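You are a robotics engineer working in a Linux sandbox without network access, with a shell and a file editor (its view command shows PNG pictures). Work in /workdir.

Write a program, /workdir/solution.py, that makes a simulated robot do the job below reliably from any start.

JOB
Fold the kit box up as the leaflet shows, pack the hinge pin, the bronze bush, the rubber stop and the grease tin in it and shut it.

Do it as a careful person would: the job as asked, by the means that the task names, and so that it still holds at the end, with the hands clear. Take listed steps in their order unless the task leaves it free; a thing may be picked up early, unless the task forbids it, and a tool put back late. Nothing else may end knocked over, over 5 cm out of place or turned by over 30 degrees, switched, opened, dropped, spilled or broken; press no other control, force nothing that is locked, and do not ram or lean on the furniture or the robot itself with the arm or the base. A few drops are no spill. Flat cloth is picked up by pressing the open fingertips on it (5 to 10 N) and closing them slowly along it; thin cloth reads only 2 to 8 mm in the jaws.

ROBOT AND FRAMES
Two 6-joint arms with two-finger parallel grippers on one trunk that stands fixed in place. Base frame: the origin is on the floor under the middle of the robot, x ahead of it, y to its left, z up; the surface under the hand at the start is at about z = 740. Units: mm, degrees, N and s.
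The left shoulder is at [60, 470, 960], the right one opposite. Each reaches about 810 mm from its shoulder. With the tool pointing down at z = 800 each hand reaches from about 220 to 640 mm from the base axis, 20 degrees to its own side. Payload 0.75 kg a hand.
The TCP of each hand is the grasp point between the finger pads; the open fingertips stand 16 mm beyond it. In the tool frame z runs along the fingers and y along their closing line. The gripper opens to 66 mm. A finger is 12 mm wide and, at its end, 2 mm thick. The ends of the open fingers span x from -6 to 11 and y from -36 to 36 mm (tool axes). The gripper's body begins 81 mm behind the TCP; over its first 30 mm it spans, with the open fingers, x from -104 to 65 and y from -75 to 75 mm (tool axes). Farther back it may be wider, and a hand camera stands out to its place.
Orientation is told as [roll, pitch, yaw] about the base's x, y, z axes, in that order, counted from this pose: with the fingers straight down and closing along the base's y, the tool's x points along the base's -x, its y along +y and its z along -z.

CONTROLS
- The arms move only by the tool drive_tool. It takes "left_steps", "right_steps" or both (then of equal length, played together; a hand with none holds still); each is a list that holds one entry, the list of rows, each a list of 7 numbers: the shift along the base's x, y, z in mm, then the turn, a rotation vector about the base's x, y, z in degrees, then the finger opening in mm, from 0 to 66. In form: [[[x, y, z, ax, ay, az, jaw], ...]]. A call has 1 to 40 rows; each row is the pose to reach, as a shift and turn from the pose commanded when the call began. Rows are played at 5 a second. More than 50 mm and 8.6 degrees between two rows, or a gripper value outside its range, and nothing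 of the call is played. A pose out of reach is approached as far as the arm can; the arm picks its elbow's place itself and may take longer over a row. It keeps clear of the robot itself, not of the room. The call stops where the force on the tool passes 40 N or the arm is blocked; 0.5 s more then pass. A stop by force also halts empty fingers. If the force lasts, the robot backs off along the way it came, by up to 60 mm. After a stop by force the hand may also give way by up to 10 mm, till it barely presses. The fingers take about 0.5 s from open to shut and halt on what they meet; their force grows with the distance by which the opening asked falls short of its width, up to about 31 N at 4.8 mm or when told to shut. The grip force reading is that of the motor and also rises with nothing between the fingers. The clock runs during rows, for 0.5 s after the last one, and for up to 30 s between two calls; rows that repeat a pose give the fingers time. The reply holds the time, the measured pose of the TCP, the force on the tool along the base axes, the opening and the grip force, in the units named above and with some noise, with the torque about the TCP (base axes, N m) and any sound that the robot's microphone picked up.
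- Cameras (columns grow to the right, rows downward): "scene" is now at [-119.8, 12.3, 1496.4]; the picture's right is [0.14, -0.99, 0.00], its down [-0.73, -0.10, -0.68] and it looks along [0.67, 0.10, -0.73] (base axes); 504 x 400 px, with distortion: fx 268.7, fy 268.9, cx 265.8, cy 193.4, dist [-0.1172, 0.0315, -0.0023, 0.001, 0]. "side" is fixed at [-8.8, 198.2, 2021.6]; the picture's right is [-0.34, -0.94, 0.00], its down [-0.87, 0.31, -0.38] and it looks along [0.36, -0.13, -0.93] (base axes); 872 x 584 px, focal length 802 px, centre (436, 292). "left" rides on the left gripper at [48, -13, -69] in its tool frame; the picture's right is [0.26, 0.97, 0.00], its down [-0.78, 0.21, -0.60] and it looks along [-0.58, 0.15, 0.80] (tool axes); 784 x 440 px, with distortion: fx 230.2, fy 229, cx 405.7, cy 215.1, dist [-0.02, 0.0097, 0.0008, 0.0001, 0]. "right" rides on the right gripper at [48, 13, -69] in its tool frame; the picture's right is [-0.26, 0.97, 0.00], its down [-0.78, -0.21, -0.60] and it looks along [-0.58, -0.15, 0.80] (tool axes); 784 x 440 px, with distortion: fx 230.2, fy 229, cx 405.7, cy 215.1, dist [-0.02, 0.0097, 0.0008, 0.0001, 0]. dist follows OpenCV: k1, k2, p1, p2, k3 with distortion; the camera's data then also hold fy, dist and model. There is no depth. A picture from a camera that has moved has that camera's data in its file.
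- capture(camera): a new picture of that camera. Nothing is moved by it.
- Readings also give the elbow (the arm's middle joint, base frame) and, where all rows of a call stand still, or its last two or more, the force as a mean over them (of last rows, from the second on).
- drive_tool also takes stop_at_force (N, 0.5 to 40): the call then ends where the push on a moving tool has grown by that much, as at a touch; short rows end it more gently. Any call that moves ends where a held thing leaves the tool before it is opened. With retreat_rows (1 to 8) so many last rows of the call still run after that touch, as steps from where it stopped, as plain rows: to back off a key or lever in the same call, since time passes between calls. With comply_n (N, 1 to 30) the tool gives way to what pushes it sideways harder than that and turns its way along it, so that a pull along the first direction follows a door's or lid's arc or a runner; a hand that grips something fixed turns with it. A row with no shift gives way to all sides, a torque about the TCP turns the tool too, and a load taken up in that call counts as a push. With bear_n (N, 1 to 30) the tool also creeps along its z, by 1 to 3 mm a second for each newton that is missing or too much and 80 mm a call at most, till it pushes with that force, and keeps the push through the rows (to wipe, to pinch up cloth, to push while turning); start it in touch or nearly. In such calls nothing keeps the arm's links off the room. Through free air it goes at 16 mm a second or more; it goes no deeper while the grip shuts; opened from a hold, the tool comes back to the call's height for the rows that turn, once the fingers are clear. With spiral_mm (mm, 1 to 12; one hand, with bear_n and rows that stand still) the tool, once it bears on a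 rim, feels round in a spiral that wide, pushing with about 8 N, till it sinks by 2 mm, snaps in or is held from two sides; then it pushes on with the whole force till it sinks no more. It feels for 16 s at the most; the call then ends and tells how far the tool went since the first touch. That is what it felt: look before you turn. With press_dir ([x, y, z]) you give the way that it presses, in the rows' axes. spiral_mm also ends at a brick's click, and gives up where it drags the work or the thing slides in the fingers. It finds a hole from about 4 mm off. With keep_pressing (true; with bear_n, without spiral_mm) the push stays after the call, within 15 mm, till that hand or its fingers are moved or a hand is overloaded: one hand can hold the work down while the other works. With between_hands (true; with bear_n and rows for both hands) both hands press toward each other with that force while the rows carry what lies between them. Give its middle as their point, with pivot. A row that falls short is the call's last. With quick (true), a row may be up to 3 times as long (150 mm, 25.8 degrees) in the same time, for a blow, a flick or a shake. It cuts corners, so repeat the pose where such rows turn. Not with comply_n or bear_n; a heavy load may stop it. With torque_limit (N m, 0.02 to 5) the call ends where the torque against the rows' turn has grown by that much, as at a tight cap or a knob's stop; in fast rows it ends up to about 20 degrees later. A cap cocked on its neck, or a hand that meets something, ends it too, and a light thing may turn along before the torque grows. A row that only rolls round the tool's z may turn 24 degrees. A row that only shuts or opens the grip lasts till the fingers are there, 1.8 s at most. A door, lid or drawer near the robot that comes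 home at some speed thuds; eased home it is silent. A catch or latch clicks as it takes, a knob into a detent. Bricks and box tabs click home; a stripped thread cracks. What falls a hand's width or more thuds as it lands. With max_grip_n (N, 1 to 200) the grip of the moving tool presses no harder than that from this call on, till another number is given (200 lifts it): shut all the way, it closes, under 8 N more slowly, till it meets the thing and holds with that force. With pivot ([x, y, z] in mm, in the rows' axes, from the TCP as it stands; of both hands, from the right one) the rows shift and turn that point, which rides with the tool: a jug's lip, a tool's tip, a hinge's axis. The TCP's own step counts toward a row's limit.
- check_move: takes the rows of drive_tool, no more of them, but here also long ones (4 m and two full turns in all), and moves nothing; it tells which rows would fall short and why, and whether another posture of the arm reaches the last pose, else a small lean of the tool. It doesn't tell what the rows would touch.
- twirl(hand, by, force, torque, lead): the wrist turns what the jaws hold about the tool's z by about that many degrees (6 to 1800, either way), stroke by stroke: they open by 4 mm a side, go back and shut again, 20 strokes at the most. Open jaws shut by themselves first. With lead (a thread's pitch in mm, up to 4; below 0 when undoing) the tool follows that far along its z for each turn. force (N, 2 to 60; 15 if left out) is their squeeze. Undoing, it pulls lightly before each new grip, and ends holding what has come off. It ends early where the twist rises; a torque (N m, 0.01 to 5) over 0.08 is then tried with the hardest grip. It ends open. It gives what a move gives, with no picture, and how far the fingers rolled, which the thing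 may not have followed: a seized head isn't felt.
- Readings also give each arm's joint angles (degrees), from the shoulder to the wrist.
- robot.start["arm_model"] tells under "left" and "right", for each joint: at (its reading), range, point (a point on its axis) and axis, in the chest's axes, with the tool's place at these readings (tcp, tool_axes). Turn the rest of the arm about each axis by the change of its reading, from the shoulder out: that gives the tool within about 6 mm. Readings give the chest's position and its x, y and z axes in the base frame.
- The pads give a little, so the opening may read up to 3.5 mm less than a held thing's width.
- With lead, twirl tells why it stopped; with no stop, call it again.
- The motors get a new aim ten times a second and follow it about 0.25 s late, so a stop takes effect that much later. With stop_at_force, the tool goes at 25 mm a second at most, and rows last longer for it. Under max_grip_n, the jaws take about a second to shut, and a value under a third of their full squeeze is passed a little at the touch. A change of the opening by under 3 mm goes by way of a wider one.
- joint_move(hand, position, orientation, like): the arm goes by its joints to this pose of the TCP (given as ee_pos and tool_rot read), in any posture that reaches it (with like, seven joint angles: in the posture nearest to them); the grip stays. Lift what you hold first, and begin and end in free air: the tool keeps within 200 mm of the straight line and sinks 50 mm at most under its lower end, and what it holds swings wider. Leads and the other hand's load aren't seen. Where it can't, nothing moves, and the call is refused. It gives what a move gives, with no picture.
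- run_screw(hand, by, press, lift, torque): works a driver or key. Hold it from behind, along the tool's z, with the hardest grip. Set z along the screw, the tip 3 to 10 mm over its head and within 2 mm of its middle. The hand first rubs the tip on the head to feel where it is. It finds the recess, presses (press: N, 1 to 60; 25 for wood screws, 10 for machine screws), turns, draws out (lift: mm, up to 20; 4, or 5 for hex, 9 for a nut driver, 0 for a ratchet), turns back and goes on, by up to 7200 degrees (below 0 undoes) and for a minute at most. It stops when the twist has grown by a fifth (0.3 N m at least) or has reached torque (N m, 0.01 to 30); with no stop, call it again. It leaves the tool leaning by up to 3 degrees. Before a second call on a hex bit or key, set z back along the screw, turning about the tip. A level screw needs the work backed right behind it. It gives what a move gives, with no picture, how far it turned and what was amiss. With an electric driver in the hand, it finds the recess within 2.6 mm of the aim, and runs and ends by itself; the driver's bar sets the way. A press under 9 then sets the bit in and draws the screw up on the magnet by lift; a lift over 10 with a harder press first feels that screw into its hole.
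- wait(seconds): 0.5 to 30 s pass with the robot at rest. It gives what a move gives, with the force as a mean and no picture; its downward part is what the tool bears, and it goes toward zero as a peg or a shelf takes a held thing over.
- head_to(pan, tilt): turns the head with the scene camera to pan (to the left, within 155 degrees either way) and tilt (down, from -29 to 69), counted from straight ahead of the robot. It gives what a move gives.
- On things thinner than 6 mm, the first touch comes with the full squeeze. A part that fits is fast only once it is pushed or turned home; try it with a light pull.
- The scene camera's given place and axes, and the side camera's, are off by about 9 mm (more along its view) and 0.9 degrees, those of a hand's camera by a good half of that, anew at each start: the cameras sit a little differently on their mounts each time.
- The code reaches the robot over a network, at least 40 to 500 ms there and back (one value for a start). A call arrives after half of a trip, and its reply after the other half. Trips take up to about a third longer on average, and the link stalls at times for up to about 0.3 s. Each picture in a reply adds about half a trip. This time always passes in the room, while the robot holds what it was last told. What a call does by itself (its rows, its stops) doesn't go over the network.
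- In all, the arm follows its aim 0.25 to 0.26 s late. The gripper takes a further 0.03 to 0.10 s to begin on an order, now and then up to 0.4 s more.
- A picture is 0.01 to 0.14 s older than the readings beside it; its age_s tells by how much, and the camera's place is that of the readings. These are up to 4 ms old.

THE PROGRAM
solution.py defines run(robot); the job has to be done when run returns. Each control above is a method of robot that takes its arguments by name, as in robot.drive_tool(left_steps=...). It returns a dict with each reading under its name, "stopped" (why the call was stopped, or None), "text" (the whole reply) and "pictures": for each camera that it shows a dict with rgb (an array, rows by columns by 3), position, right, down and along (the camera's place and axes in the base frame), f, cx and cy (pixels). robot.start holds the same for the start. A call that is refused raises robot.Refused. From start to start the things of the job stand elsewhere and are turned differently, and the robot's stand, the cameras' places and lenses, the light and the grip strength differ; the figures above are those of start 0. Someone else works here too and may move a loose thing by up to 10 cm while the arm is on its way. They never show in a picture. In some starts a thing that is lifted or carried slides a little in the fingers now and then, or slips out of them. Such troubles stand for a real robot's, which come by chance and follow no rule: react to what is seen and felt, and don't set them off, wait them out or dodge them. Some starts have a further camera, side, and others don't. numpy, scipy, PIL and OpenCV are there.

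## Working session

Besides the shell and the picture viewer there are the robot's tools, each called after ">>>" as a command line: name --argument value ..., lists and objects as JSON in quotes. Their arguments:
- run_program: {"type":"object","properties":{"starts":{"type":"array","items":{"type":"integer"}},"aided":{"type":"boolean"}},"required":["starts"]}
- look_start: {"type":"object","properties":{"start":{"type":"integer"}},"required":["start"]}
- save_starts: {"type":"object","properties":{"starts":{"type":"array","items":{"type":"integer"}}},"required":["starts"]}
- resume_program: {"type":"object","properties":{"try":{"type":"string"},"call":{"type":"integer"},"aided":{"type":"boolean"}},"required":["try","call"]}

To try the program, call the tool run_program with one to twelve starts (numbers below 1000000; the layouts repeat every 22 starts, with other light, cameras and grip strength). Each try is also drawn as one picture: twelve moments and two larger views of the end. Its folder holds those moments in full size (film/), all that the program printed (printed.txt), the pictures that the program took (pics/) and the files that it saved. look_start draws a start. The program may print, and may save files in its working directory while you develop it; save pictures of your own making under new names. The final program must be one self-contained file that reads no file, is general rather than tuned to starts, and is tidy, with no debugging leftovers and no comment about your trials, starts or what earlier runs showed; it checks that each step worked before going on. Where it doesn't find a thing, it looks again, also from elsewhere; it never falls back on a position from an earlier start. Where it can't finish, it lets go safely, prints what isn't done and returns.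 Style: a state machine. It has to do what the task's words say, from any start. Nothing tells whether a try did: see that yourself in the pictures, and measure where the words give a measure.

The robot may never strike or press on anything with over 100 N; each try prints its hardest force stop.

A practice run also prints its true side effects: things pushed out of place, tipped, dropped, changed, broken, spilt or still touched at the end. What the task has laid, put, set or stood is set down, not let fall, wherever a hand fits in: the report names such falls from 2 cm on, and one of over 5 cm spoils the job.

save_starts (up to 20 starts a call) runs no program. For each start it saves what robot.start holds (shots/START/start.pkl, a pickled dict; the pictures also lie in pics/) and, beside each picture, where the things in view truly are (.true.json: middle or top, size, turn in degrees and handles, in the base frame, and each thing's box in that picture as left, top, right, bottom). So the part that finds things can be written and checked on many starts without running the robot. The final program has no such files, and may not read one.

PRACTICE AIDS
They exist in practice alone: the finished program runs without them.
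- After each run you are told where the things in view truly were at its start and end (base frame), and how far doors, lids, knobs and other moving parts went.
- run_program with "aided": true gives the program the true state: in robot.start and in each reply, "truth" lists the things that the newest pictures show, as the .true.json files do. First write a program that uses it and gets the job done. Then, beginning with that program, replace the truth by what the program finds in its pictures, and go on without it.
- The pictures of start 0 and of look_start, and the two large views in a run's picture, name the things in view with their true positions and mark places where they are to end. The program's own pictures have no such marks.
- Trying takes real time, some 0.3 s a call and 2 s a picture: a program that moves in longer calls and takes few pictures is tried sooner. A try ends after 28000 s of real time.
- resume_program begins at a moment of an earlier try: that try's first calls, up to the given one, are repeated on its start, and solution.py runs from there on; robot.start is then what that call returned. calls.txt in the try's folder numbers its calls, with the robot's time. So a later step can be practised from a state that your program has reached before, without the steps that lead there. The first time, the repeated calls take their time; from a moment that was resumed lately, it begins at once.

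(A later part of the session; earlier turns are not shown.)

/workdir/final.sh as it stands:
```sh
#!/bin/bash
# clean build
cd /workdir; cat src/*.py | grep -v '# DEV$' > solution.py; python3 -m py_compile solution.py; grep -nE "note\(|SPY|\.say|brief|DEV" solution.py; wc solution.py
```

View /tmp/a.png

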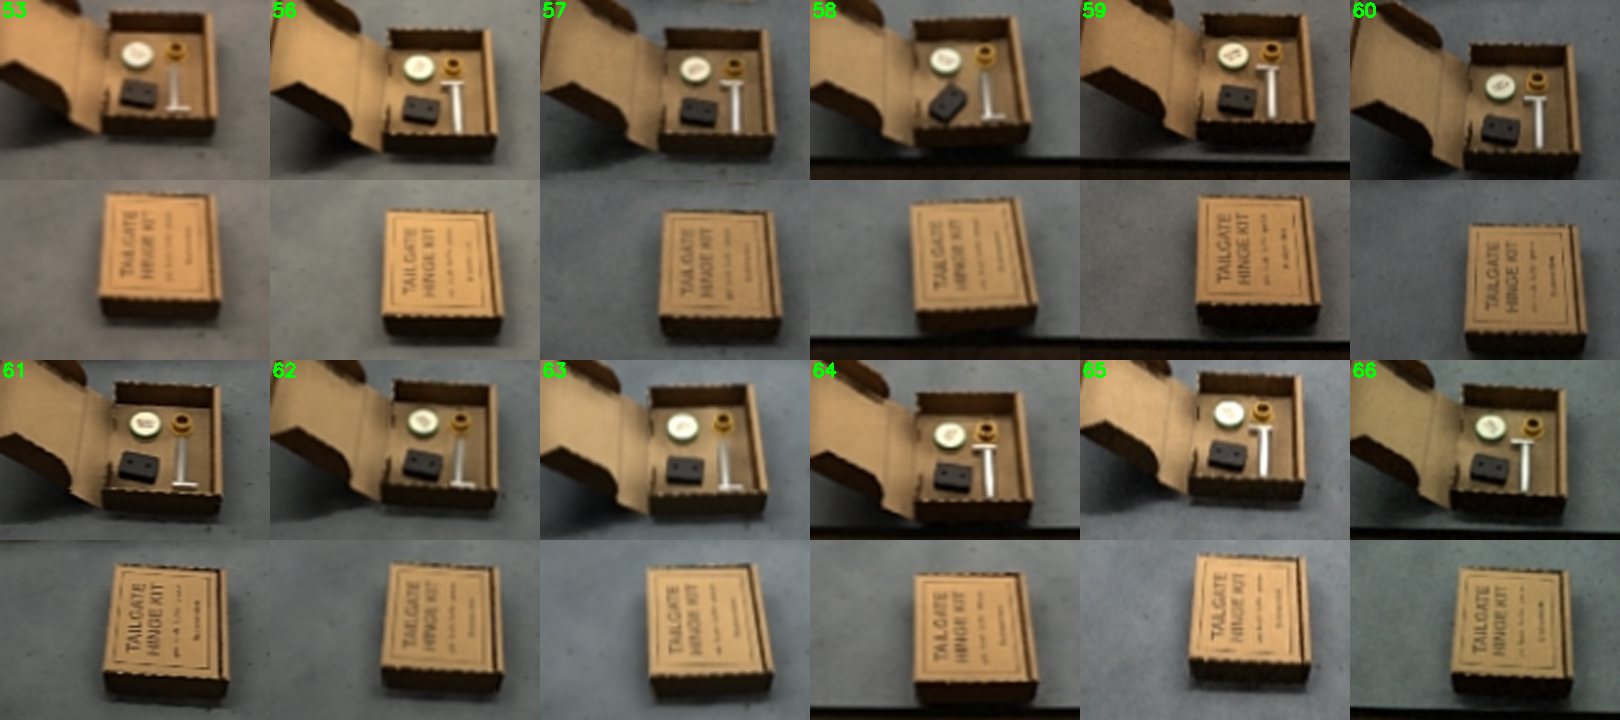

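```bash
cd /workdir && cp solution.py /tmp/s_before.py && ./final.sh && cmp solution.py /tmp/s_before.py && echo same && sed -n 1,520p solution.py
```

```text
 1939 11646 96647 solution.py
same
"""Folds the kit box as its leaflet shows, packs the four parts and shuts the lid."""
import re
from collections import Counter, namedtuple
from copy import copy
from functools import partial
from itertools import product

import cv2
import numpy as np
from scipy.ndimage import map_coordinates
from scipy.spatial import cKDTree
from scipy.spatial.distance import cdist
from scipy.spatial.transform import Rotation

TABLE = 740.0
UP = np.array([0.0, 0.0, 1.0])
LEVEL = np.array([1.0, 1.0, 0.0])
RAD = np.pi / 180


class Trouble(Exception):
    """A step of the job could not be done."""


def vec(*values):
    return np.array(values, float)


def unit(v):
    return np.asarray(v, float) / np.linalg.norm(v, axis=-1, keepdims=True)


def sin(degrees):
    return np.sin(degrees * RAD)


def cos(degrees):
    return np.cos(degrees * RAD)


def turn(rotvec):
    """Rotation matrix of a rotation vector in degrees."""
    return cv2.Rodrigues(np.asarray(rotvec, float) * RAD)[0]


def rotvec(matrix):
    return Rotation.from_matrix(matrix).as_rotvec(degrees=True)


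def sample(image, pixels):
    return map_coordinates(image, [pixels[..., 1], pixels[..., 0]], order=1, mode="nearest")


def block(xs, ys, zs, spacing=18):
    axes = [np.linspace(low, high, int((high - low) / spacing) + 2) for low, high in (xs, ys, zs)]
    return np.stack(np.meshgrid(*axes), -1).reshape(-1, 3)


# ---------------------------------------------------------------- arms

TIP = vec(4.1, 0, 16)
UPPER_ARM, FOREARM, HAND_LENGTH = np.hypot(59.55, 300), 300.0, 199.7
LINKS = np.array([[0, 0, 0], [59.55, 0, 300], [200, 0, 0], [100, 0, 0], [105, 0, 0], [94.7, 0, 0]])
FLANGE = np.array([[0, 0, 1], [0, 1, 0], [-1, 0, 0.0]])
DOWNWARD = np.diag([-1.0, 1, -1])
JOINT_RANGE = np.array([[-175, -104, 2, -175, -105, -175], [175, 70, 178, 175, 126, 175.0]])
FRICTION = vec(0.2, 0.62, 0.42, 0.11, 0.1, 0.3)
SAG = vec(0, 0.135, 0.16, 0.4, 0.3, 0)
STIFFNESS = vec(45, 260, 230, 55, 40, 15) * 1000 * RAD


class Pose:
    """Place of the point midway between the fingertips, the tool's axes, the jaw opening and the force to exert."""

    def __init__(self, tip, axes, jaw, push=(0, 0, 0)):
        self.tip, self.axes, self.jaw, self.push = np.asarray(tip, float), axes, float(jaw), np.asarray(push, float)

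    @property
    def tcp(self):
        return self.tip - self.axes @ TIP

    def shifted(self, by):
        return Pose(self.tip + by, self.axes, self.jaw, self.push)

    def with_jaw(self, jaw):
        return Pose(self.tip, self.axes, jaw, self.push)

    def pushing(self, push=(0, 0, 0)):
        return Pose(self.tip, self.axes, self.jaw, push)

    def toward(self, other, part):
        swing = rotvec(other.axes @ self.axes.T)
        return Pose(self.tip + part * (other.tip - self.tip), turn(swing * part) @ self.axes,
                    self.jaw + part * (other.jaw - self.jaw), self.push + part * (other.push - self.push))


def tool_axes(along, camera_side):
    """Tool axes with the fingers pointing `along` and the hand camera toward `camera_side`."""
    z = unit(along)
    y = unit(np.cross(z, camera_side))
    return np.stack([np.cross(y, z), y, z], 1)


class Arm:
    """Kinematics of one arm, and what is known of the errors of its readings."""

    def __init__(self, name, reply):
        self.name, self.side = name, 1 if name == "left" else -1
        self.shoulder = vec(60, 470 * self.side, 960)
        self.errors = np.zeros(18)
        self.mount_error = np.zeros(6)
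        self.sliding = np.zeros(6)
        self.lag = np.zeros(6)
        self.read(reply)
        self.aim = self.joints.copy()
        self.command = self.goal = pose = self.pose
        picture = reply["pictures"][name]
        self.mount = (pose.axes.T @ (picture["position"] - pose.tcp),
                      pose.axes.T @ np.stack([picture[k] for k in ("right", "down", "along")], 1))

    def read(self, reply):
        axes = Rotation.from_euler("xyz", reply[self.name + "_tool_rot"], degrees=True).as_matrix() * vec(-1, 1, -1)
        self.joints = self.solve(Pose(reply[self.name + "_ee_pos"] + axes @ TIP, axes, 0))
        self.opening = reply[self.name + "_opening"]

    def chain(self, q):
        """Points on and directions of the joint axes, then the TCP and the tool's axes."""
        s = self.side
        local = np.array([[0, 0, -s], [0, 1, 0], [0, 1, 0], [-s, 0, 0], [0, 1, 0], [-s, 0, 0.0]])
        frame, at, points, axes = np.eye(3), self.shoulder, [], []
        for axis, angle, link in zip(local, q - vec(0, 0, 90, 0, 0, 0), LINKS):
            points.append(at)
            axes.append(frame @ axis)
            frame = frame @ turn(axis * angle)
            at = at + frame @ link
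        return np.array(points), np.array(axes), at, frame @ FLANGE

    def pose_at(self, q, jaw):
        tcp, axes = self.chain(q)[2:]
        return Pose(tcp + axes @ TIP, axes, jaw)

    def solve(self, pose):
        """Joint angles for a pose; one beyond reach gives the stretched arm."""
        wrist = pose.tcp - HAND_LENGTH * pose.axes[:, 2] - self.shoulder
        span = np.linalg.norm(wrist)
        heading = np.arctan2(wrist[1], wrist[0]) / RAD
        at_shoulder = np.arccos(min(1, (UPPER_ARM ** 2 + span ** 2 - FOREARM ** 2) / (2 * UPPER_ARM * span)))
        at_elbow = np.arccos(max(-1, (UPPER_ARM ** 2 + FOREARM ** 2 - span ** 2) / (2 * UPPER_ARM * FOREARM)))
        crook = np.arctan2(300, 59.55)
        lift = (crook - np.arcsin(wrist[2] / span) - at_shoulder) / RAD
        bend = 270 - (crook + at_elbow) / RAD
        m = (turn(UP * heading) @ turn([0, lift + bend - 90, 0])).T @ pose.axes @ FLANGE.T
        return vec(-self.side * heading, lift, bend, -self.side * np.arctan2(m[1, 0], -m[2, 0]) / RAD,
                   np.arccos(np.clip(m[0, 0], -1, 1)) / RAD, -self.side * np.arctan2(m[0, 1], m[0, 2]) / RAD)

    def room(self, pose):
        """Degrees to spare at the tightest joint, counting a stretched elbow and a straight wrist."""
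        q = self.solve(pose)
        return min((q - JOINT_RANGE[0]).min(), (JOINT_RANGE[1] - q).min(), (q[2] - 18) / 2, q[4] - 8)

    def eased(self, pose):
        """The pose, leaned toward the shoulder as far as is needed to reach it."""
        lean = turn(2 * unit(np.cross(UP, self.shoulder - pose.tip)))
        for _ in range(20):
            if self.solve(pose)[2] > 26:
                break
            pose = Pose(pose.tip, lean @ pose.axes, pose.jaw, pose.push)
        return pose

    def weight(self, q):
        """Torques of the arm's own weight about its joints."""
        points, axes, tcp, tool = self.chain(q)
        hand = points[4] + 0.45 * (tcp - points[4]) - 15 * tool[:, 0]
        torque = np.zeros(6)
        for joints, mass, centre in ((2, 0.8, points[1:3].mean(0)), (4, 0.75, points[[2, 4]].mean(0)), (6, 1.0, hand)):
            moment = np.cross(centre - points[:joints], -0.00981 * mass * UP)
            torque[:joints] += (axes[:joints] * moment).sum(1)
        return torque

    def error_basis(self, q):
        """Joint errors per unit of offset, of play and of bending under the arm's own weight."""
        torque = self.weight(q)
        return np.hstack([np.eye(6), np.diag(np.tanh(torque / 0.08)), np.diag(torque)])

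    def true_joints(self, q):
        return q + self.error_basis(q) @ self.errors

    @property
    def pose(self):
        """Where the hand truly is."""
        return self.pose_at(self.true_joints(self.joints), self.opening)

    def levers(self, pose):
        """Joint torques per unit of force at the fingertips."""
        points, axes = self.chain(self.solve(pose))[:2]
        return np.cross(axes, pose.tip - points)

    def command_for(self, pose):
        """The pose to ask for next, so that the hand truly comes to `pose`."""
        q = self.solve(pose)
        q = q - self.error_basis(q - self.errors[:6]) @ self.errors + self.levers(pose) @ pose.push / STIFFNESS
        self.sliding = np.clip(self.sliding + (q + self.lag - self.aim) / 0.2, -1, 1)
        self.aim, self.goal = q + self.lag, pose
        return self.pose_at(self.aim + FRICTION * self.sliding - SAG * self.weight(q), pose.jaw)

    def halted(self):
        """After a stop the hand is told to stay where it is."""
        self.aim, self.sliding = self.joints + self.lag, np.zeros(6)
        self.command = self.pose_at(self.joints - SAG * self.weight(self.joints), self.goal.jaw)
        self.goal = self.pose.with_jaw(self.goal.jaw)

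    def miss(self):
        """The way from where the fingertips are to where they were sent."""
        return self.goal.tip - self.pose.tip

    def force_for(self, way):
        """The force that bends the arm by that way."""
        levers = self.levers(self.goal)
        return np.linalg.solve(levers.T @ (levers * RAD / STIFFNESS[:, None]), way)

    def learn_lag(self, gain):
        """In free air: takes note of how far the joints fell short."""
        self.lag = np.clip(self.lag + gain * np.clip(self.aim - self.lag - self.joints, -1, 1), -1, 1)


class Body:
    """Moves the two arms along lists of true poses."""

    def __init__(self, robot):
        self.robot = robot
        self.left, self.right = Arm("left", robot.start), Arm("right", robot.start)
        self.arms = (self.left, self.right)
        self.heard, self.load = "", None

    def take(self, reply):
        for arm in self.arms:
            arm.read(reply)
        self.heard += reply["text"]

    def play(self, tracks, **options):
        """Plays one pose a row for each arm in `tracks`."""
        rows, origin = {arm: [] for arm in tracks}, []
        for i in range(max(map(len, tracks.values()))):
            last = {arm: rows[arm][-1] if rows[arm] else arm.command for arm in tracks}
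            ahead = {arm: arm.command_for(track[min(i, len(track) - 1)]) for arm, track in tracks.items()}
            parts = max(steps_between(last[arm], ahead[arm], 45, 8.4) for arm in tracks)
            origin += [i] * parts
            for arm in tracks:
                rows[arm] += [last[arm].toward(ahead[arm], k / parts) for k in range(1, parts + 1)]
        for first in range(0, len(origin), 40):
            steps = {}
            for arm in tracks:
                chunk, base = rows[arm][first:first + 40], arm.command
                steps[arm.name + "_steps"] = [[np.r_[p.tcp - base.tcp, rotvec(p.axes @ base.axes.T),
                                                     np.clip(p.jaw, 0, 66)].round(3).tolist() for p in chunk]]
                arm.command = chunk[-1]
            reply = self.robot.drive_tool(**steps, **options)
            self.take(reply)
            if reply["stopped"] or "out of reach" in reply["text"]:
                for arm in tracks:
                    arm.halted()
                row = re.search(r"stopped in row (\d+).*left the tool", reply["text"])
                if not row or self.load:
                    raise Trouble(reply["stopped"] or "a pose was out of reach")
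                done = origin[first + int(row[1]) - 1]
                return self.play({arm: track[done:] or track[-1:] for arm, track in tracks.items()}, **options)

    def move(self, arm, poses, step=20, rest=1, **options):
        """Goes through the poses in straight lines, `step` mm a row."""
        self.play({arm: straight(arm.goal, poses, step) + [poses[-1]] * rest}, **options)

    def go(self, arm, pose):
        """Goes through free air by the joints, after which the commanded pose is known exactly."""
        command = arm.command_for(pose)
        angles = Rotation.from_matrix(command.axes @ DOWNWARD).as_euler("xyz", degrees=True)
        self.take(self.robot.joint_move(hand=arm.name, position=command.tcp.tolist(), orientation=angles.tolist()))
        arm.command = command

    def wait(self, seconds):
        self.take(self.robot.wait(seconds=seconds))

    def settle(self, arm, within=2.0):
        """In free air: makes up for what the hand fell short of its goal."""
        for _ in range(4):
            if np.linalg.norm(arm.miss()) < within:
                break
            short = 0.7 * arm.miss()
            arm.command = arm.command.shifted(-short)
            arm.aim = arm.aim - arm.solve(arm.goal) + arm.solve(arm.goal.shifted(-short))
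            self.play({arm: [arm.goal]})

    def follow(self, arm, poses, step=6, most=10, only=1):
        """Goes through the poses against what resists, pushing harder as the hand falls behind."""
        extra = np.zeros(3)
        for pose in poses:
            self.move(arm, [pose.pushing(pose.push + extra)], step, rest=0)
            extra = extra + 0.7 * arm.force_for(arm.miss() * only) * only
            extra *= most / max(most, np.linalg.norm(extra))


def steps_between(a, b, step, swing=7.5):
    return max(1, int(np.ceil(np.linalg.norm(b.tip - a.tip) / step)),
               int(np.ceil(np.linalg.norm(rotvec(b.axes @ a.axes.T)) / swing)))


def straight(start, poses, step):
    track = []
    for a, b in zip([start] + poses, poses):
        count = steps_between(a, b, step)
        track += [a.toward(b, k / count) for k in range(1, count + 1)]
    return track


# ---------------------------------------------------------------- the card

HALF = 1.5


def mirrored(half):
    return half + [(-u, v) for u, v in half[::-1]]


def panel_table():
    """Name: (parent, a point of the crease, way from the crease into the panel, outline).

    Flat-card coordinates: u away from the robot, v toward the lid, from the floor's middle."""
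    table = {
        "floor": (None, (0, 0), (0, 1), mirrored([(91.5, -76.5), (91.5, 76.5)])),
        "front": ("floor", (0, -76.5), (0, -1), mirrored([(93, -125.5), (93, -76.5)])),
        "rim": ("front", (0, -125.5), (0, -1), mirrored([(89, -132.5), (89, -125.5)])),
        "inner": ("rim", (0, -132.5), (0, -1), mirrored([(86.5, -178), (89, -132.5)])),
        "back": ("floor", (0, 76.5), (0, 1), mirrored([(91.5, 76.5), (91.5, 125.5)])),
        "lid": ("back", (0, 125.5), (0, 1), mirrored([(88, 125.5), (88, 268.5)])),
        "flap": ("lid", (0, 268.5), (0, 1), mirrored([(83, 268.5), (71, 308.5)])),
    }
    for name, s in (("near", -1), ("far", 1)):
        for part, parent, crease, way, outline in (
                ("side", "floor", (91.5, 0), (1, 0), [(91.5, -73), (141, -73), (141, 73), (91.5, 73)]),
                ("front ear", name + " side", (117, -73), (0, -1),
                 [(95, -133), (129.5, -133), (139.5, -114), (139.5, -73), (95, -73)]),
                ("back ear", name + " side", (117, 73), (0, 1),
                 [(95, 73), (139.5, 73), (139.5, 110), (129.5, 129), (95, 129)]),
                ("wing", "lid", (87, 197), (1, 0),
                 [(87, 131.3), (100, 135.3), (110, 144.5), (119, 158.5), (128.3, 176), (128.3, 246.3), (87, 261.3)])):
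            table[f"{name} {part}"] = (parent, (s * crease[0], crease[1]), (s * way[0], way[1]),
                                       [(s * u, v) for u, v in outline][::s])
    return table


class Panel:
    """One stiff piece of the card, with points along its cut edges."""

    def __init__(self, name, parent, crease, way, outline):
        self.name, self.parent = name, parent
        self.crease, self.way = vec(*crease, 0), vec(*way, 0)
        self.axis = np.cross(self.way, UP)
        self.corners = np.array([(u, v, 0.0) for u, v in outline])
        self.sides = np.roll(self.corners, -1, 0) - self.corners
        self.normals = np.cross(unit(self.sides), UP)
        self.depth, self.width = np.ptp(self.corners @ self.way), np.ptp(self.corners @ self.axis)
        grid = block(*zip(self.corners.min(0), self.corners.max(0)), spacing=12)[::2]
        self.grid = np.vstack([self.corners, grid[self.covers(grid, 0.1)]])

    def covers(self, points, margin=0.0):
        return (points @ self.normals.T - (self.corners * self.normals).sum(1)).max(-1) < margin

    def border(self, spacing):
        points, normals = [], []
        for corner, side, normal in zip(self.corners, self.sides, self.normals):
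            length = np.linalg.norm(side)
            for along in np.arange(3, length - 2, spacing):
                points.append(corner + side * along / length)
                normals.append(normal)
        points, normals = np.array(points), np.array(normals)
        if self.name == "inner":
            points[(normals[:, 1] < -0.9) & (np.abs(np.abs(points[:, 0]) - 50.5) < 17), 1] -= 3
        return points, normals


PANELS = {name: Panel(name, *row) for name, row in panel_table().items()}
CREASES = [name for name in PANELS if name != "floor"]


def card_edges(spacing=4):
    """Points on all panel borders: their panel, place, outward normal and whether they lie on a crease."""
    owner, points, normals, creased = [], [], [], []
    for index, panel in enumerate(PANELS.values()):
        at, out = panel.border(spacing)
        shared = np.zeros(len(at), bool)
        for child in PANELS.values():
            if child.parent == panel.name:
                shared |= child.covers(at + 0.5 * out)
        at, out = at[~shared], out[~shared]
        owner += [index] * len(at)
        points.append(at)
        normals.append(out)
        creased.append((out @ panel.way < -0.99) & (panel.parent is not None))
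    return np.array(owner), np.vstack(points), np.vstack(normals), np.concatenate(creased)


EDGE_OWNER, EDGE_POINTS, EDGE_NORMALS, EDGE_CREASED = card_edges()


class Card:
    """Where the card lies and how far each crease is folded.

    `hand` is -1 with the lid to the right; `fixed` names the creases that the tabs hold."""

    def __init__(self, x, y, yaw, hand):
        self.state = np.r_[x, y, yaw, np.zeros(len(CREASES))]
        self.hand, self.fixed = hand, ()

    def __getitem__(self, crease):
        return self.state[3 + CREASES.index(crease)]

    def __setitem__(self, crease, angle):
        self.state[3 + CREASES.index(crease)] = angle

    def slope(self, panel):
        """The sum of the folds from the floor to a panel."""
        return 0 if panel == "floor" else self[panel] + self.slope(PANELS[panel].parent)

    def is_free(self, crease):
        """Whether a crease can move: it has been folded and is not held."""
        return self[crease] != 0 and crease not in self.fixed

    def folded(self, angles=()):
        """A copy with some creases at other angles."""
        other = copy(self)
        other.state = self.state.copy()
        for crease in set(angles) - set(self.fixed):
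            other[crease] = angles[crease]
        return other

    def moved(self, place):
        other = self.folded()
        other.state[:3] = place
        return other

    def stiffened(self):
        other = self.folded()
        other.fixed = tuple(CREASES)
        return other

    @property
    def axes(self):
        return turn(UP * self.state[2]) * vec(1, self.hand, 1)

    def at(self, u, v, height):
        """Base-frame place of a point given from the floor's middle and above the table."""
        return vec(*self.state[:2], TABLE) + self.axes @ vec(u, v, height)

    def local(self, point):
        return (point - self.at(0, 0, 0)) @ self.axes

    def frames(self):
        """For each panel the (matrix, shift) that takes its flat coordinates to the base frame."""
        frames = {"floor": (self.axes, self.at(0, 0, HALF))}
        for name, angle in zip(CREASES, self.state[3:]):
            panel = PANELS[name]
            matrix, shift = frames[panel.parent]
            fold = turn(panel.axis * angle)
            frames[name] = (matrix @ fold, shift + matrix @ (panel.crease - fold @ panel.crease))
        return frames

    def point(self, name, u, v, lift=0.0):
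        matrix, shift = self.frames()[name]
        return matrix @ vec(u, v, lift) + shift

    def edges(self):
        """Edge points, their outward normals and their panels' face normals in the base frame."""
        matrices, shifts = (np.array(x)[EDGE_OWNER] for x in zip(*self.frames().values()))
        return (np.einsum("nij,nj->ni", matrices, EDGE_POINTS) + shifts,
                np.einsum("nij,nj->ni", matrices, EDGE_NORMALS), matrices[:, :, 2])

    def surface(self):
        return np.vstack([PANELS[name].grid @ matrix.T + shift for name, (matrix, shift) in self.frames().items()])

    def walls(self):
        """The corners of each panel that stands up."""
        return [PANELS[name].corners @ matrix.T + shift for name, (matrix, shift) in self.frames().items() if self.slope(name) > 30]

    def hits(self, eye, points, margin=0.0):
        """Per panel and point: how far beyond the point the sight line meets that panel (inf if not)."""
        rays = points - eye
        distance = np.linalg.norm(rays, axis=1)
        beyond = []
        for name, (matrix, shift) in self.frames().items():
            origin, way = (eye - shift) @ matrix, rays @ matrix
            reach = -origin[2] / (way[:, 2] + 1e-9)
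            met = PANELS[name].covers(origin + reach[:, None] * way, margin) & (reach > 0)
            beyond.append(np.where(met, (reach - 1) * distance, np.inf))
        return np.array(beyond)

    def motions(self, points, owner):
        """How the points move per unit of each state variable."""
        moves = np.zeros((len(self.state), len(points), 3))
        moves[0, :, 0] = moves[1, :, 1] = 1
        moves[2] = np.cross(UP, points - self.at(0, 0, 0)) * RAD
        frames = self.frames()
        for index, name in enumerate(PANELS):
            mine = owner == index
            while name != "floor":
                panel, (matrix, shift) = PANELS[name], frames[name]
                moves[3 + CREASES.index(name), mine] = self.hand * RAD * np.cross(
                    matrix @ panel.axis, points[mine] - matrix @ panel.crease - shift)
                name = panel.parent
        return moves


# ---------------------------------------------------------------- the parts

PART_MIDDLE = 10.0
LEAST_HOLD = 12.0


def ring(radius, height):
    return np.array([(radius * cos(angle), radius * sin(angle), height) for angle in range(0, 360, 20)])
```

>>> run_program --starts '[67,68,69,70,71,72,73,74,75,76,77,78]'

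```text
start 67: the program ran to its end; ended at 1590 s after 687 calls; force stops 1, the hardest at 40 N; side effects: none; picture: runs/059_start67/film.png
truly, at the start (base frame, mm): kit box middle [339.0, 95.0, 741.0], turned -179.0 degrees; hinge pin middle [336.0, -328.0, 750.0], turned -95.0 degrees; kit box inside top [339.0, 93.0, 743.0], turned -179.0 degrees; bronze bush middle [517.0, -478.0, 750.0], turned -160.0 degrees; rubber stop middle [550.0, 382.0, 750.0], turned 63.0 degrees; grease tin middle [422.0, 355.0, 750.0], turned 14.0 degrees; kit box wall top middle [337.0, 224.0, 741.0], turned to -0.0 degrees (shut 90.0, open 0.0); kit box front wall middle [337.0, 196.0, 741.0], turned to -0.0 degrees (shut 90.0, open 0.0); kit box inner wall middle [336.0, 252.0, 741.0], turned to 0.0 degrees (shut 90.0, open 0.0); kit box lid middle [341.0, -102.0, 741.0], turned to 0.0 degrees (shut 90.0, open 0.0); kit box back wall middle [340.0, -6.0, 741.0], turned to -0.0 degrees (shut 90.0, open 0.0); kit box left front ear middle [453.0, 199.0, 741.0], turned to -0.0 degrees (shut 90.0, open 0.0); kit box lid flap middle [343.0, -194.0, 741.0], turned to 0.0 degrees (shut 90.0, open 0.0); kit box right lid wing middle [236.0, -107.0, 741.0], turned to 0.0 degrees (shut 90.0, open 0.0); kit box left lid wing middle [447.0, -104.0, 741.0], turned to 0.0 degrees (shut 90.0, open 0.0); kit box right front ear middle [221.0, 196.0, 741.0], turned to -0.0 degrees (shut 90.0, open 0.0)
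truly, at the end (base frame, mm): kit box middle [417.0, 52.0, 741.0], turned -179.0 degrees; hinge pin middle [392.0, 24.0, 753.0], turned 1.0 degrees; kit box inside top [418.0, 50.0, 743.0], turned -179.0 degrees; bronze bush middle [467.0, 26.0, 753.0], turned -140.0 degrees; rubber stop middle [385.0, 82.0, 753.0], turned -79.0 degrees; grease tin middle [458.0, 74.0, 753.0], turned -144.0 degrees; kit box wall top middle [416.0, 125.0, 791.0], turned to 79.5 degrees (shut 90.0, open 0.0); kit box front wall middle [416.0, 129.0, 766.0], turned to 89.5 degrees (shut 90.0, open 0.0); kit box inner wall middle [416.0, 122.0, 768.0], turned to 99.5 degrees (shut 90.0, open 0.0); kit box right front ear middle [354.0, 124.0, 765.0], turned to 89.6 degrees (shut 90.0, open 0.0); kit box lid flap middle [416.0, 117.0, 766.0], turned to 85.7 degrees (shut 90.0, open 0.0); kit box left front ear middle [478.0, 127.0, 766.0], turned to 89.6 degrees (shut 90.0, open 0.0); kit box lid middle [418.0, 45.0, 788.0], turned to 94.1 degrees (shut 90.0, open 0.0); kit box right lid wing middle [332.0, 46.0, 770.0], turned to 95.1 degrees (shut 90.0, open 0.0); kit box right side middle [327.0, 50.0, 766.0], turned to 91.4 degrees (shut 90.0, open 0.0); kit box left lid wing middle [502.0, 49.0, 770.0], turned to 97.4 degrees (shut 90.0, open 0.0)
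truly, parts that move: kit box wall top turns from 90 (shut) to 0 (open) degrees: -0 at the start, -0 to 97.6 on the way, 79.5 at the end; kit box front wall turns from 90 (shut) to 0 (open) degrees: -0 at the start, -0.2 to 90.5 on the way, 89.5 at the end; kit box inner wall turns from 90 (shut) to 0 (open) degrees: 0 at the start, 0 to 109.8 on the way, 99.5 at the end; kit box lid turns from 90 (shut) to 0 (open) degrees: 0 at the start, -0.3 to 94.1 on the way, 94.1 at the end; kit box back wall turns from 90 (shut) to 0 (open) degrees: -0 at the start, -1.3 to 90.7 on the way, 87.6 at the end; kit box left front ear turns from 90 (shut) to 0 (open) degrees: -0 at the start, -30.6 to 154.7 on the way, 89.6 at the end; kit box lid flap turns from 90 (shut) to 0 (open) degrees: 0 at the start, -14.4 to 107.9 on the way, 85.7 at the end; kit box right lid wing turns from 90 (shut) to 0 (open) degrees: 0 at the start, 0 to 159.6 on the way, 95.1 at the end
near wing loosened: stopped in row 2 (right hand): the force on the tool passed its limit at 40 N (the readings are from after the stop); the commanded pose is now the measured one

start 68: the program ran to its end; ended at 1419 s after 750 calls; force stops 0; side effects: none; picture: runs/059_start68/film.png
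truly, at the start (base frame, mm): kit box middle [383.0, -41.0, 741.0], turned 164.0 degrees; hinge pin middle [456.0, -492.0, 750.0], turned 55.0 degrees; kit box inside top [383.0, -43.0, 743.0], turned 164.0 degrees; bronze bush middle [521.0, -273.0, 750.0], turned -136.0 degrees; rubber stop middle [489.0, 270.0, 750.0], turned 56.0 degrees; grease tin middle [381.0, 248.0, 750.0], turned 94.0 degrees; kit box right front ear middle [299.0, 89.0, 741.0], turned to -0.0 degrees (shut 90.0, open 0.0); kit box front wall middle [411.0, 56.0, 741.0], turned to -0.0 degrees (shut 90.0, open 0.0); kit box wall top middle [418.0, 83.0, 741.0], turned to -0.0 degrees (shut 90.0, open 0.0); kit box inner wall middle [426.0, 110.0, 741.0], turned to -0.0 degrees (shut 90.0, open 0.0); kit box right side middle [271.0, -9.0, 741.0], turned to -0.0 degrees (shut 90.0, open 0.0); kit box lid middle [329.0, -231.0, 741.0], turned to -0.0 degrees (shut 90.0, open 0.0); kit box left lid wing middle [430.0, -263.0, 741.0], turned to 0.0 degrees (shut 90.0, open 0.0); kit box lid flap middle [304.0, -319.0, 741.0], turned to 0.0 degrees (shut 90.0, open 0.0); kit box back wall middle [355.0, -139.0, 741.0], turned to -0.0 degrees (shut 90.0, open 0.0); kit box right lid wing middle [227.0, -205.0, 741.0], turned to 0.0 degrees (shut 90.0, open 0.0)
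truly, at the end (base frame, mm): kit box middle [425.0, 57.0, 741.0], turned 177.0 degrees; hinge pin middle [396.0, 24.0, 753.0], turned 177.0 degrees; kit box inside top [424.0, 55.0, 743.0], turned 177.0 degrees; bronze bush middle [473.0, 26.0, 753.0], turned 179.0 degrees; rubber stop middle [395.0, 80.0, 753.0], turned -83.0 degrees; grease tin middle [469.0, 77.0, 753.0], turned -10.0 degrees; kit box wall top middle [429.0, 130.0, 791.0], turned to 79.7 degrees (shut 90.0, open 0.0); kit box right front ear middle [367.0, 134.0, 765.0], turned to 89.6 degrees (shut 90.0, open 0.0); kit box front wall middle [429.0, 134.0, 766.0], turned to 89.5 degrees (shut 90.0, open 0.0); kit box inner wall middle [429.0, 127.0, 768.0], turned to 99.3 degrees (shut 90.0, open 0.0); kit box lid flap middle [428.0, 122.0, 767.0], turned to 85.8 degrees (shut 90.0, open 0.0); kit box left front ear middle [491.0, 127.0, 766.0], turned to 89.6 degrees (shut 90.0, open 0.0); kit box lid middle [424.0, 50.0, 789.0], turned to 94.0 degrees (shut 90.0, open 0.0); kit box right side middle [334.0, 62.0, 766.0], turned to 91.4 degrees (shut 90.0, open 0.0); kit box right lid wing middle [339.0, 58.0, 770.0], turned to 95.3 degrees (shut 90.0, open 0.0); kit box back wall middle [420.0, -21.0, 766.0], turned to 87.6 degrees (shut 90.0, open 0.0)
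truly, parts that move: kit box right front ear turns from 90 (shut) to 0 (open) degrees: -0 at the start, -75.4 to 154.9 on the way, 89.6 at the end; kit box front wall turns from 90 (shut) to 0 (open) degrees: -0 at the start, -0.2 to 90.6 on the way, 89.5 at the end; kit box wall top turns from 90 (shut) to 0 (open) degrees: -0 at the start, -0 to 97.1 on the way, 79.7 at the end; kit box inner wall turns from 90 (shut) to 0 (open) degrees: -0 at the start, -0 to 109.1 on the way, 99.3 at the end; kit box right side turns from 90 (shut) to 0 (open) degrees: -0 at the start, -0 to 159.9 on the way, 91.4 at the end; kit box lid turns from 90 (shut) to 0 (open) degrees: -0 at the start, -0.3 to 94 on the way, 94 at the end; kit box left lid wing turns from 90 (shut) to 0 (open) degrees: 0 at the start, 0 to 165.4 on the way, 98.8 at the end; kit box lid flap turns from 90 (shut) to 0 (open) degrees: 0 at the start, -13.2 to 107.1 on the way, 85.8 at the end

start 69: the program ran to its end; ended at 1392 s after 773 calls; force stops 0; side effects: none; picture: runs/059_start69/film.png
truly, at the start (base frame, mm): kit box middle [437.0, 65.0, 741.0], turned -8.0 degrees; hinge pin middle [538.0, -310.0, 750.0], turned 148.0 degrees; kit box inside top [437.0, 66.0, 743.0], turned -8.0 degrees; bronze bush middle [333.0, -300.0, 750.0], turned 104.0 degrees; rubber stop middle [312.0, 370.0, 750.0], turned -79.0 degrees; grease tin middle [283.0, 247.0, 750.0], turned -89.0 degrees; kit box inner wall middle [415.0, -90.0, 741.0], turned to -0.0 degrees (shut 90.0, open 0.0); kit box wall top middle [419.0, -63.0, 741.0], turned to -0.0 degrees (shut 90.0, open 0.0); kit box left front ear middle [308.0, -20.0, 741.0], turned to -0.0 degrees (shut 90.0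, open 0.0); kit box front wall middle [423.0, -36.0, 741.0], turned to -0.0 degrees (shut 90.0, open 0.0); kit box left side middle [322.0, 81.0, 741.0], turned to 0.0 degrees (shut 90.0, open 0.0); kit box left back ear middle [337.0, 181.0, 741.0], turned to 0.0 degrees (shut 90.0, open 0.0); kit box right front ear middle [537.0, -53.0, 741.0], turned to -0.0 degrees (shut 90.0, open 0.0); kit box back wall middle [451.0, 165.0, 741.0], turned to -0.0 degrees (shut 90.0, open 0.0); kit box left lid wing middle [361.0, 278.0, 741.0], turned to 0.0 degrees (shut 90.0, open 0.0); kit box right side middle [552.0, 48.0, 741.0], turned to 0.0 degrees (shut 90.0, open 0.0)
truly, at the end (base frame, mm): kit box middle [409.0, -38.0, 741.0], turned -4.0 degrees; hinge pin middle [385.0, -61.0, 753.0], turned -4.0 degrees; kit box inside top [409.0, -36.0, 743.0], turned -4.0 degrees; bronze bush middle [458.0, -72.0, 753.0], turned -87.0 degrees; rubber stop middle [384.0, -6.0, 753.0], turned 76.0 degrees; kit box wall top middle [404.0, -111.0, 791.0], turned to 80.2 degrees (shut 90.0, open 0.0); kit box front wall middle [404.0, -115.0, 766.0], turned to 89.5 degrees (shut 90.0, open 0.0); kit box inner wall middle [405.0, -107.0, 768.0], turned to 98.8 degrees (shut 90.0, open 0.0); kit box lid flap middle [405.0, -103.0, 767.0], turned to 85.8 degrees (shut 90.0, open 0.0); kit box left front ear middle [343.0, -107.0, 765.0], turned to 89.6 degrees (shut 90.0, open 0.0); kit box right front ear middle [467.0, -115.0, 766.0], turned to 89.6 degrees (shut 90.0, open 0.0); kit box lid middle [410.0, -31.0, 789.0], turned to 93.9 degrees (shut 90.0, open 0.0); kit box left lid wing middle [325.0, -28.0, 770.0], turned to 95.8 degrees (shut 90.0, open 0.0); kit box back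 wall middle [415.0, 40.0, 766.0], turned to 87.5 degrees (shut 90.0, open 0.0); kit box left side middle [319.0, -32.0, 766.0], turned to 91.4 degrees (shut 90.0, open 0.0); kit box left back ear middle [351.0, 40.0, 765.0], turned to 89.6 degrees (shut 90.0, open 0.0)
truly, parts that move: kit box inner wall turns from 90 (shut) to 0 (open) degrees: -0 at the start, -0 to 107.7 on the way, 98.8 at the end; kit box wall top turns from 90 (shut) to 0 (open) degrees: -0 at the start, -0 to 97.8 on the way, 80.2 at the end; kit box left front ear turns from 90 (shut) to 0 (open) degrees: -0 at the start, -77.2 to 159.1 on the way, 89.6 at the end; kit box front wall turns from 90 (shut) to 0 (open) degrees: -0 at the start, -0.2 to 90.5 on the way, 89.5 at the end; kit box left side turns from 90 (shut) to 0 (open) degrees: 0 at the start, 0 to 160.4 on the way, 91.4 at the end; kit box left back ear turns from 90 (shut) to 0 (open) degrees: 0 at the start, -77.1 to 162.8 on the way, 89.6 at the end; kit box right front ear turns from 90 (shut) to 0 (open) degrees: -0 at the start, -45.6 to 153.2 on the way, 89.6 at the end; kit box back wall turns from 90 (shut) to 0 (open) degrees: -0 at the start, -1.1 to 90.8 on the way, 87.5 at the end

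start 70: the program ran to its end; ended at 1480 s after 736 calls; force stops 0; side effects: none; picture: runs/059_start70/film.png
truly, at the start (base frame, mm): kit box middle [443.0, -93.0, 741.0], turned -153.0 degrees; hinge pin middle [400.0, -342.0, 750.0], turned -64.0 degrees; kit box inside top [444.0, -94.0, 743.0], turned -153.0 degrees; bronze bush middle [333.0, -316.0, 750.0], turned -89.0 degrees; rubber stop middle [407.0, 264.0, 750.0], turned -75.0 degrees; grease tin middle [428.0, 500.0, 750.0], turned -151.0 degrees; kit box right side middle [339.0, -145.0, 741.0], turned to 0.0 degrees (shut 90.0, open 0.0); kit box inner wall middle [373.0, 47.0, 741.0], turned to 0.0 degrees (shut 90.0, open 0.0); kit box right back ear middle [384.0, -235.0, 741.0], turned to 0.0 degrees (shut 90.0, open 0.0); kit box right front ear middle [293.0, -53.0, 741.0], turned to -0.0 degrees (shut 90.0, open 0.0); kit box wall top middle [385.0, 23.0, 741.0], turned to -0.0 degrees (shut 90.0, open 0.0); kit box front wall middle [398.0, -2.0, 741.0], turned to -0.0 degrees (shut 90.0, open 0.0); kit box back wall middle [488.0, -183.0, 741.0], turned to -0.0 degrees (shut 90.0, open 0.0); kit box left front ear middle [501.0, 51.0, 741.0], turned to -0.0 degrees (shut 90.0, open 0.0); kit box right lid wing middle [438.0, -319.0, 741.0], turned to 0.0 degrees (shut 90.0, open 0.0); kit box lid middle [531.0, -269.0, 741.0], turned to 0.0 degrees (shut 90.0, open 0.0)
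truly, at the end (base frame, mm): kit box middle [402.0, 63.0, 741.0], turned -179.0 degrees; bronze bush middle [453.0, 32.0, 753.0], turned 71.0 degrees; rubber stop middle [369.0, 90.0, 753.0], turned 78.0 degrees; grease tin middle [438.0, 82.0, 753.0], turned 30.0 degrees; kit box wall top middle [401.0, 136.0, 791.0], turned to 80.6 degrees (shut 90.0, open 0.0); kit box front wall middle [400.0, 140.0, 766.0], turned to 89.5 degrees (shut 90.0, open 0.0); kit box inner wall middle [401.0, 133.0, 767.0], turned to 98.4 degrees (shut 90.0, open 0.0); kit box lid flap middle [401.0, 128.0, 767.0], turned to 85.8 degrees (shut 90.0, open 0.0); kit box right front ear middle [339.0, 135.0, 765.0], turned to 89.6 degrees (shut 90.0, open 0.0); kit box left front ear middle [462.0, 138.0, 765.0], turned to 89.6 degrees (shut 90.0, open 0.0); kit box lid middle [402.0, 56.0, 789.0], turned to 93.9 degrees (shut 90.0, open 0.0); kit box right lid wing middle [317.0, 57.0, 770.0], turned to 94.6 degrees (shut 90.0, open 0.0); kit box right side middle [311.0, 61.0, 766.0], turned to 91.4 degrees (shut 90.0, open 0.0); kit box left lid wing middle [486.0, 60.0, 770.0], turned to 98.4 degrees (shut 90.0, open 0.0); kit box left side middle [493.0, 65.0, 766.0], turned to 91.3 degrees (shut 90.0, open 0.0); kit box back wall middle [404.0, -15.0, 766.0], turned to 87.6 degrees (shut 90.0, open 0.0)
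truly, parts that move: kit box right side turns from 90 (shut) to 0 (open) degrees: 0 at the start, 0 to 158.6 on the way, 91.4 at the end; kit box inner wall turns from 90 (shut) to 0 (open) degrees: 0 at the start, 0 to 109.5 on the way, 98.4 at the end; kit box right back ear turns from 90 (shut) to 0 (open) degrees: 0 at the start, -71.3 to 164.1 on the way, 91.3 at the end; kit box right front ear turns from 90 (shut) to 0 (open) degrees: -0 at the start, -71.3 to 157.8 on the way, 89.6 at the end; kit box wall top turns from 90 (shut) to 0 (open) degrees: -0 at the start, -0 to 100.6 on the way, 80.6 at the end; kit box front wall turns from 90 (shut) to 0 (open) degrees: -0 at the start, -0.2 to 90.5 on the way, 89.5 at the end; kit box back wall turns from 90 (shut) to 0 (open) degrees: -0 at the start, -1.2 to 90.8 on the way, 87.6 at the end; kit box left front ear turns from 90 (shut) to 0 (open) degrees: -0 at the start, -62.8 to 154.6 on the way, 89.6 at the end

start 71: the program ran to its end; ended at 1402 s after 735 calls; force stops 0; side effects: none; picture: runs/059_start71/film.png
truly, at the start (base frame, mm): kit box middle [471.0, 141.0, 741.0], turned 152.0 degrees; hinge pin middle [665.0, -188.0, 750.0], turned -141.0 degrees; kit box inside top [470.0, 139.0, 743.0], turned 152.0 degrees; bronze bush middle [456.0, -319.0, 750.0], turned -58.0 degrees; rubber stop middle [632.0, 500.0, 750.0], turned -55.0 degrees; grease tin middle [446.0, 457.0, 750.0], turned -84.0 degrees; kit box right front ear middle [418.0, 286.0, 741.0], turned to -0.0 degrees (shut 90.0, open 0.0); kit box wall top middle [532.0, 254.0, 741.0], turned to -0.0 degrees (shut 90.0, open 0.0); kit box front wall middle [519.0, 230.0, 741.0], turned to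 -0.0 degrees (shut 90.0, open 0.0); kit box right side middle [368.0, 196.0, 741.0], turned to 0.0 degrees (shut 90.0, open 0.0); kit box inner wall middle [545.0, 278.0, 741.0], turned to -0.0 degrees (shut 90.0, open 0.0); kit box right lid wing middle [282.0, 15.0, 741.0], turned to 0.0 degrees (shut 90.0, open 0.0); kit box lid middle [376.0, -33.0, 741.0], turned to -0.0 degrees (shut 90.0, open 0.0); kit box lid flap middle [333.0, -113.0, 741.0], turned to 0.0 degrees (shut 90.0, open 0.0); kit box right back ear middle [321.0, 107.0, 741.0], turned to 0.0 degrees (shut 90.0, open 0.0); kit box back wall middle [422.0, 52.0, 741.0], turned to -0.0 degrees (shut 90.0, open 0.0)
truly, at the end (base frame, mm): kit box middle [430.0, 49.0, 741.0], turned 177.0 degrees; hinge pin middle [406.0, 17.0, 753.0], turned 178.0 degrees; kit box inside top [430.0, 47.0, 743.0], turned 177.0 degrees; bronze bush middle [478.0, 17.0, 753.0], turned 45.0 degrees; rubber stop middle [400.0, 73.0, 753.0], turned -82.0 degrees; kit box wall top middle [434.0, 122.0, 791.0], turned to 80.2 degrees (shut 90.0, open 0.0); kit box right front ear middle [372.0, 125.0, 765.0], turned to 89.6 degrees (shut 90.0, open 0.0); kit box front wall middle [434.0, 125.0, 766.0], turned to 89.5 degrees (shut 90.0, open 0.0); kit box inner wall middle [434.0, 118.0, 768.0], turned to 98.9 degrees (shut 90.0, open 0.0); kit box lid flap middle [434.0, 114.0, 767.0], turned to 85.9 degrees (shut 90.0, open 0.0); kit box left front ear middle [496.0, 119.0, 766.0], turned to 89.6 degrees (shut 90.0, open 0.0); kit box lid middle [430.0, 42.0, 789.0], turned to 93.9 degrees (shut 90.0, open 0.0); kit box right lid wing middle [345.0, 48.0, 770.0], turned to 93.9 degrees (shut 90.0, open 0.0); kit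 box right side middle [340.0, 53.0, 766.0], turned to 91.4 degrees (shut 90.0, open 0.0); kit box back wall middle [427.0, -29.0, 766.0], turned to 87.6 degrees (shut 90.0, open 0.0); kit box right back ear middle [364.0, -21.0, 765.0], turned to 90.9 degrees (shut 90.0, open 0.0)
truly, parts that move: kit box right front ear turns from 90 (shut) to 0 (open) degrees: -0 at the start, -76.1 to 154.6 on the way, 89.6 at the end; kit box wall top turns from 90 (shut) to 0 (open) degrees: -0 at the start, -0 to 97.5 on the way, 80.2 at the end; kit box front wall turns from 90 (shut) to 0 (open) degrees: -0 at the start, -0.2 to 90.5 on the way, 89.5 at the end; kit box right side turns from 90 (shut) to 0 (open) degrees: 0 at the start, 0 to 160.1 on the way, 91.4 at the end; kit box inner wall turns from 90 (shut) to 0 (open) degrees: -0 at the start, -0 to 109.7 on the way, 98.9 at the end; kit box right lid wing turns from 90 (shut) to 0 (open) degrees: 0 at the start, 0 to 158 on the way, 93.9 at the end; kit box lid turns from 90 (shut) to 0 (open) degrees: -0 at the start, -0.2 to 93.9 on the way, 93.9 at the end; kit box lid flap turns from 90 (shut) to 0 (open) degrees: 0 at the start, -13.7 to 106.7 on the way, 85.9 at the end
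grease tin packed: the fingers missed the grease tin

start 72: the program ran to its end; ended at 1482 s after 716 calls; force stops 0; side effects: none; picture: runs/059_start72/film.png
truly, at the start (base frame, mm): kit box middle [396.0, 7.0, 741.0], turned 164.0 degrees; hinge pin middle [366.0, -354.0, 750.0], turned -101.0 degrees; kit box inside top [395.0, 6.0, 743.0], turned 164.0 degrees; bronze bush middle [542.0, -301.0, 750.0], turned 166.0 degrees; rubber stop middle [563.0, 367.0, 750.0], turned -109.0 degrees; grease tin middle [372.0, 304.0, 750.0], turned 146.0 degrees; kit box lid middle [342.0, -183.0, 741.0], turned to 0.0 degrees (shut 90.0, open 0.0); kit box left lid wing middle [443.0, -214.0, 741.0], turned to 0.0 degrees (shut 90.0, open 0.0); kit box lid flap middle [317.0, -271.0, 741.0], turned to 0.0 degrees (shut 90.0, open 0.0); kit box back wall middle [368.0, -90.0, 741.0], turned to -0.0 degrees (shut 90.0, open 0.0); kit box left back ear middle [480.0, -121.0, 741.0], turned to 0.0 degrees (shut 90.0, open 0.0); kit box right lid wing middle [239.0, -157.0, 741.0], turned to 0.0 degrees (shut 90.0, open 0.0); kit box right back ear middle [257.0, -58.0, 741.0], turned to 0.0 degrees (shut 90.0, open 0.0); kit box right front ear middle [312.0, 137.0, 741.0], turned to -0.0 degrees (shut 90.0, open 0.0); kit box left side middle [507.0, -24.0, 741.0], turned to 0.0 degrees (shut 90.0, open 0.0); kit box right side middle [284.0, 39.0, 741.0], turned to -0.0 degrees (shut 90.0, open 0.0)
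truly, at the end (base frame, mm): kit box middle [412.0, 44.0, 741.0], turned 177.0 degrees; hinge pin middle [386.0, 10.0, 753.0], turned 176.0 degrees; kit box inside top [412.0, 42.0, 743.0], turned 177.0 degrees; bronze bush middle [459.0, 14.0, 753.0], turned -96.0 degrees; rubber stop middle [381.0, 73.0, 753.0], turned 94.0 degrees; grease tin middle [452.0, 66.0, 753.0], turned 103.0 degrees; kit box wall top middle [416.0, 118.0, 791.0], turned to 80.0 degrees (shut 90.0, open 0.0); kit box right front ear middle [354.0, 121.0, 765.0], turned to 89.6 degrees (shut 90.0, open 0.0); kit box front wall middle [416.0, 121.0, 766.0], turned to 89.5 degrees (shut 90.0, open 0.0); kit box inner wall middle [416.0, 114.0, 768.0], turned to 99.0 degrees (shut 90.0, open 0.0); kit box lid flap middle [416.0, 109.0, 765.0], turned to 85.4 degrees (shut 90.0, open 0.0); kit box left front ear middle [478.0, 114.0, 766.0], turned to 89.6 degrees (shut 90.0, open 0.0); kit box lid middle [411.0, 37.0, 788.0], turned to 94.4 degrees (shut 90.0, open 0.0); kit box right side middle [321.0, 49.0, 766.0], turned to 91.4 degrees (shut 90.0, open 0.0); kit box right lid wing middle [326.0, 44.0, 769.0], turned to 94.8 degrees (shut 90.0, open 0.0); kit box back wall middle [407.0, -33.0, 766.0], turned to 87.6 degrees (shut 90.0, open 0.0)
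truly, parts that move: kit box lid turns from 90 (shut) to 0 (open) degrees: 0 at the start, -0.2 to 94.4 on the way, 94.4 at the end; kit box left lid wing turns from 90 (shut) to 0 (open) degrees: 0 at the start, 0 to 161.6 on the way, 96.6 at the end; kit box lid flap turns from 90 (shut) to 0 (open) degrees: 0 at the start, -14.1 to 104.6 on the way, 85.4 at the end; kit box back wall turns from 90 (shut) to 0 (open) degrees: -0 at the start, -1.2 to 90.8 on the way, 87.6 at the end; kit box left back ear turns from 90 (shut) to 0 (open) degrees: 0 at the start, -36.5 to 163.5 on the way, 89.4 at the end; kit box right lid wing turns from 90 (shut) to 0 (open) degrees: 0 at the start, 0 to 159.3 on the way, 94.8 at the end; kit box right back ear turns from 90 (shut) to 0 (open) degrees: 0 at the start, -76 to 165.8 on the way, 90.1 at the end; kit box right front ear turns from 90 (shut) to 0 (open) degrees: -0 at the start, -76 to 155.2 on the way, 89.6 at the end
far side loosened: a pose was out of reach

start 73: the program ran to its end; ended at 1447 s after 740 calls; force stops 0; side effects: none; picture: runs/059_start73/film.png
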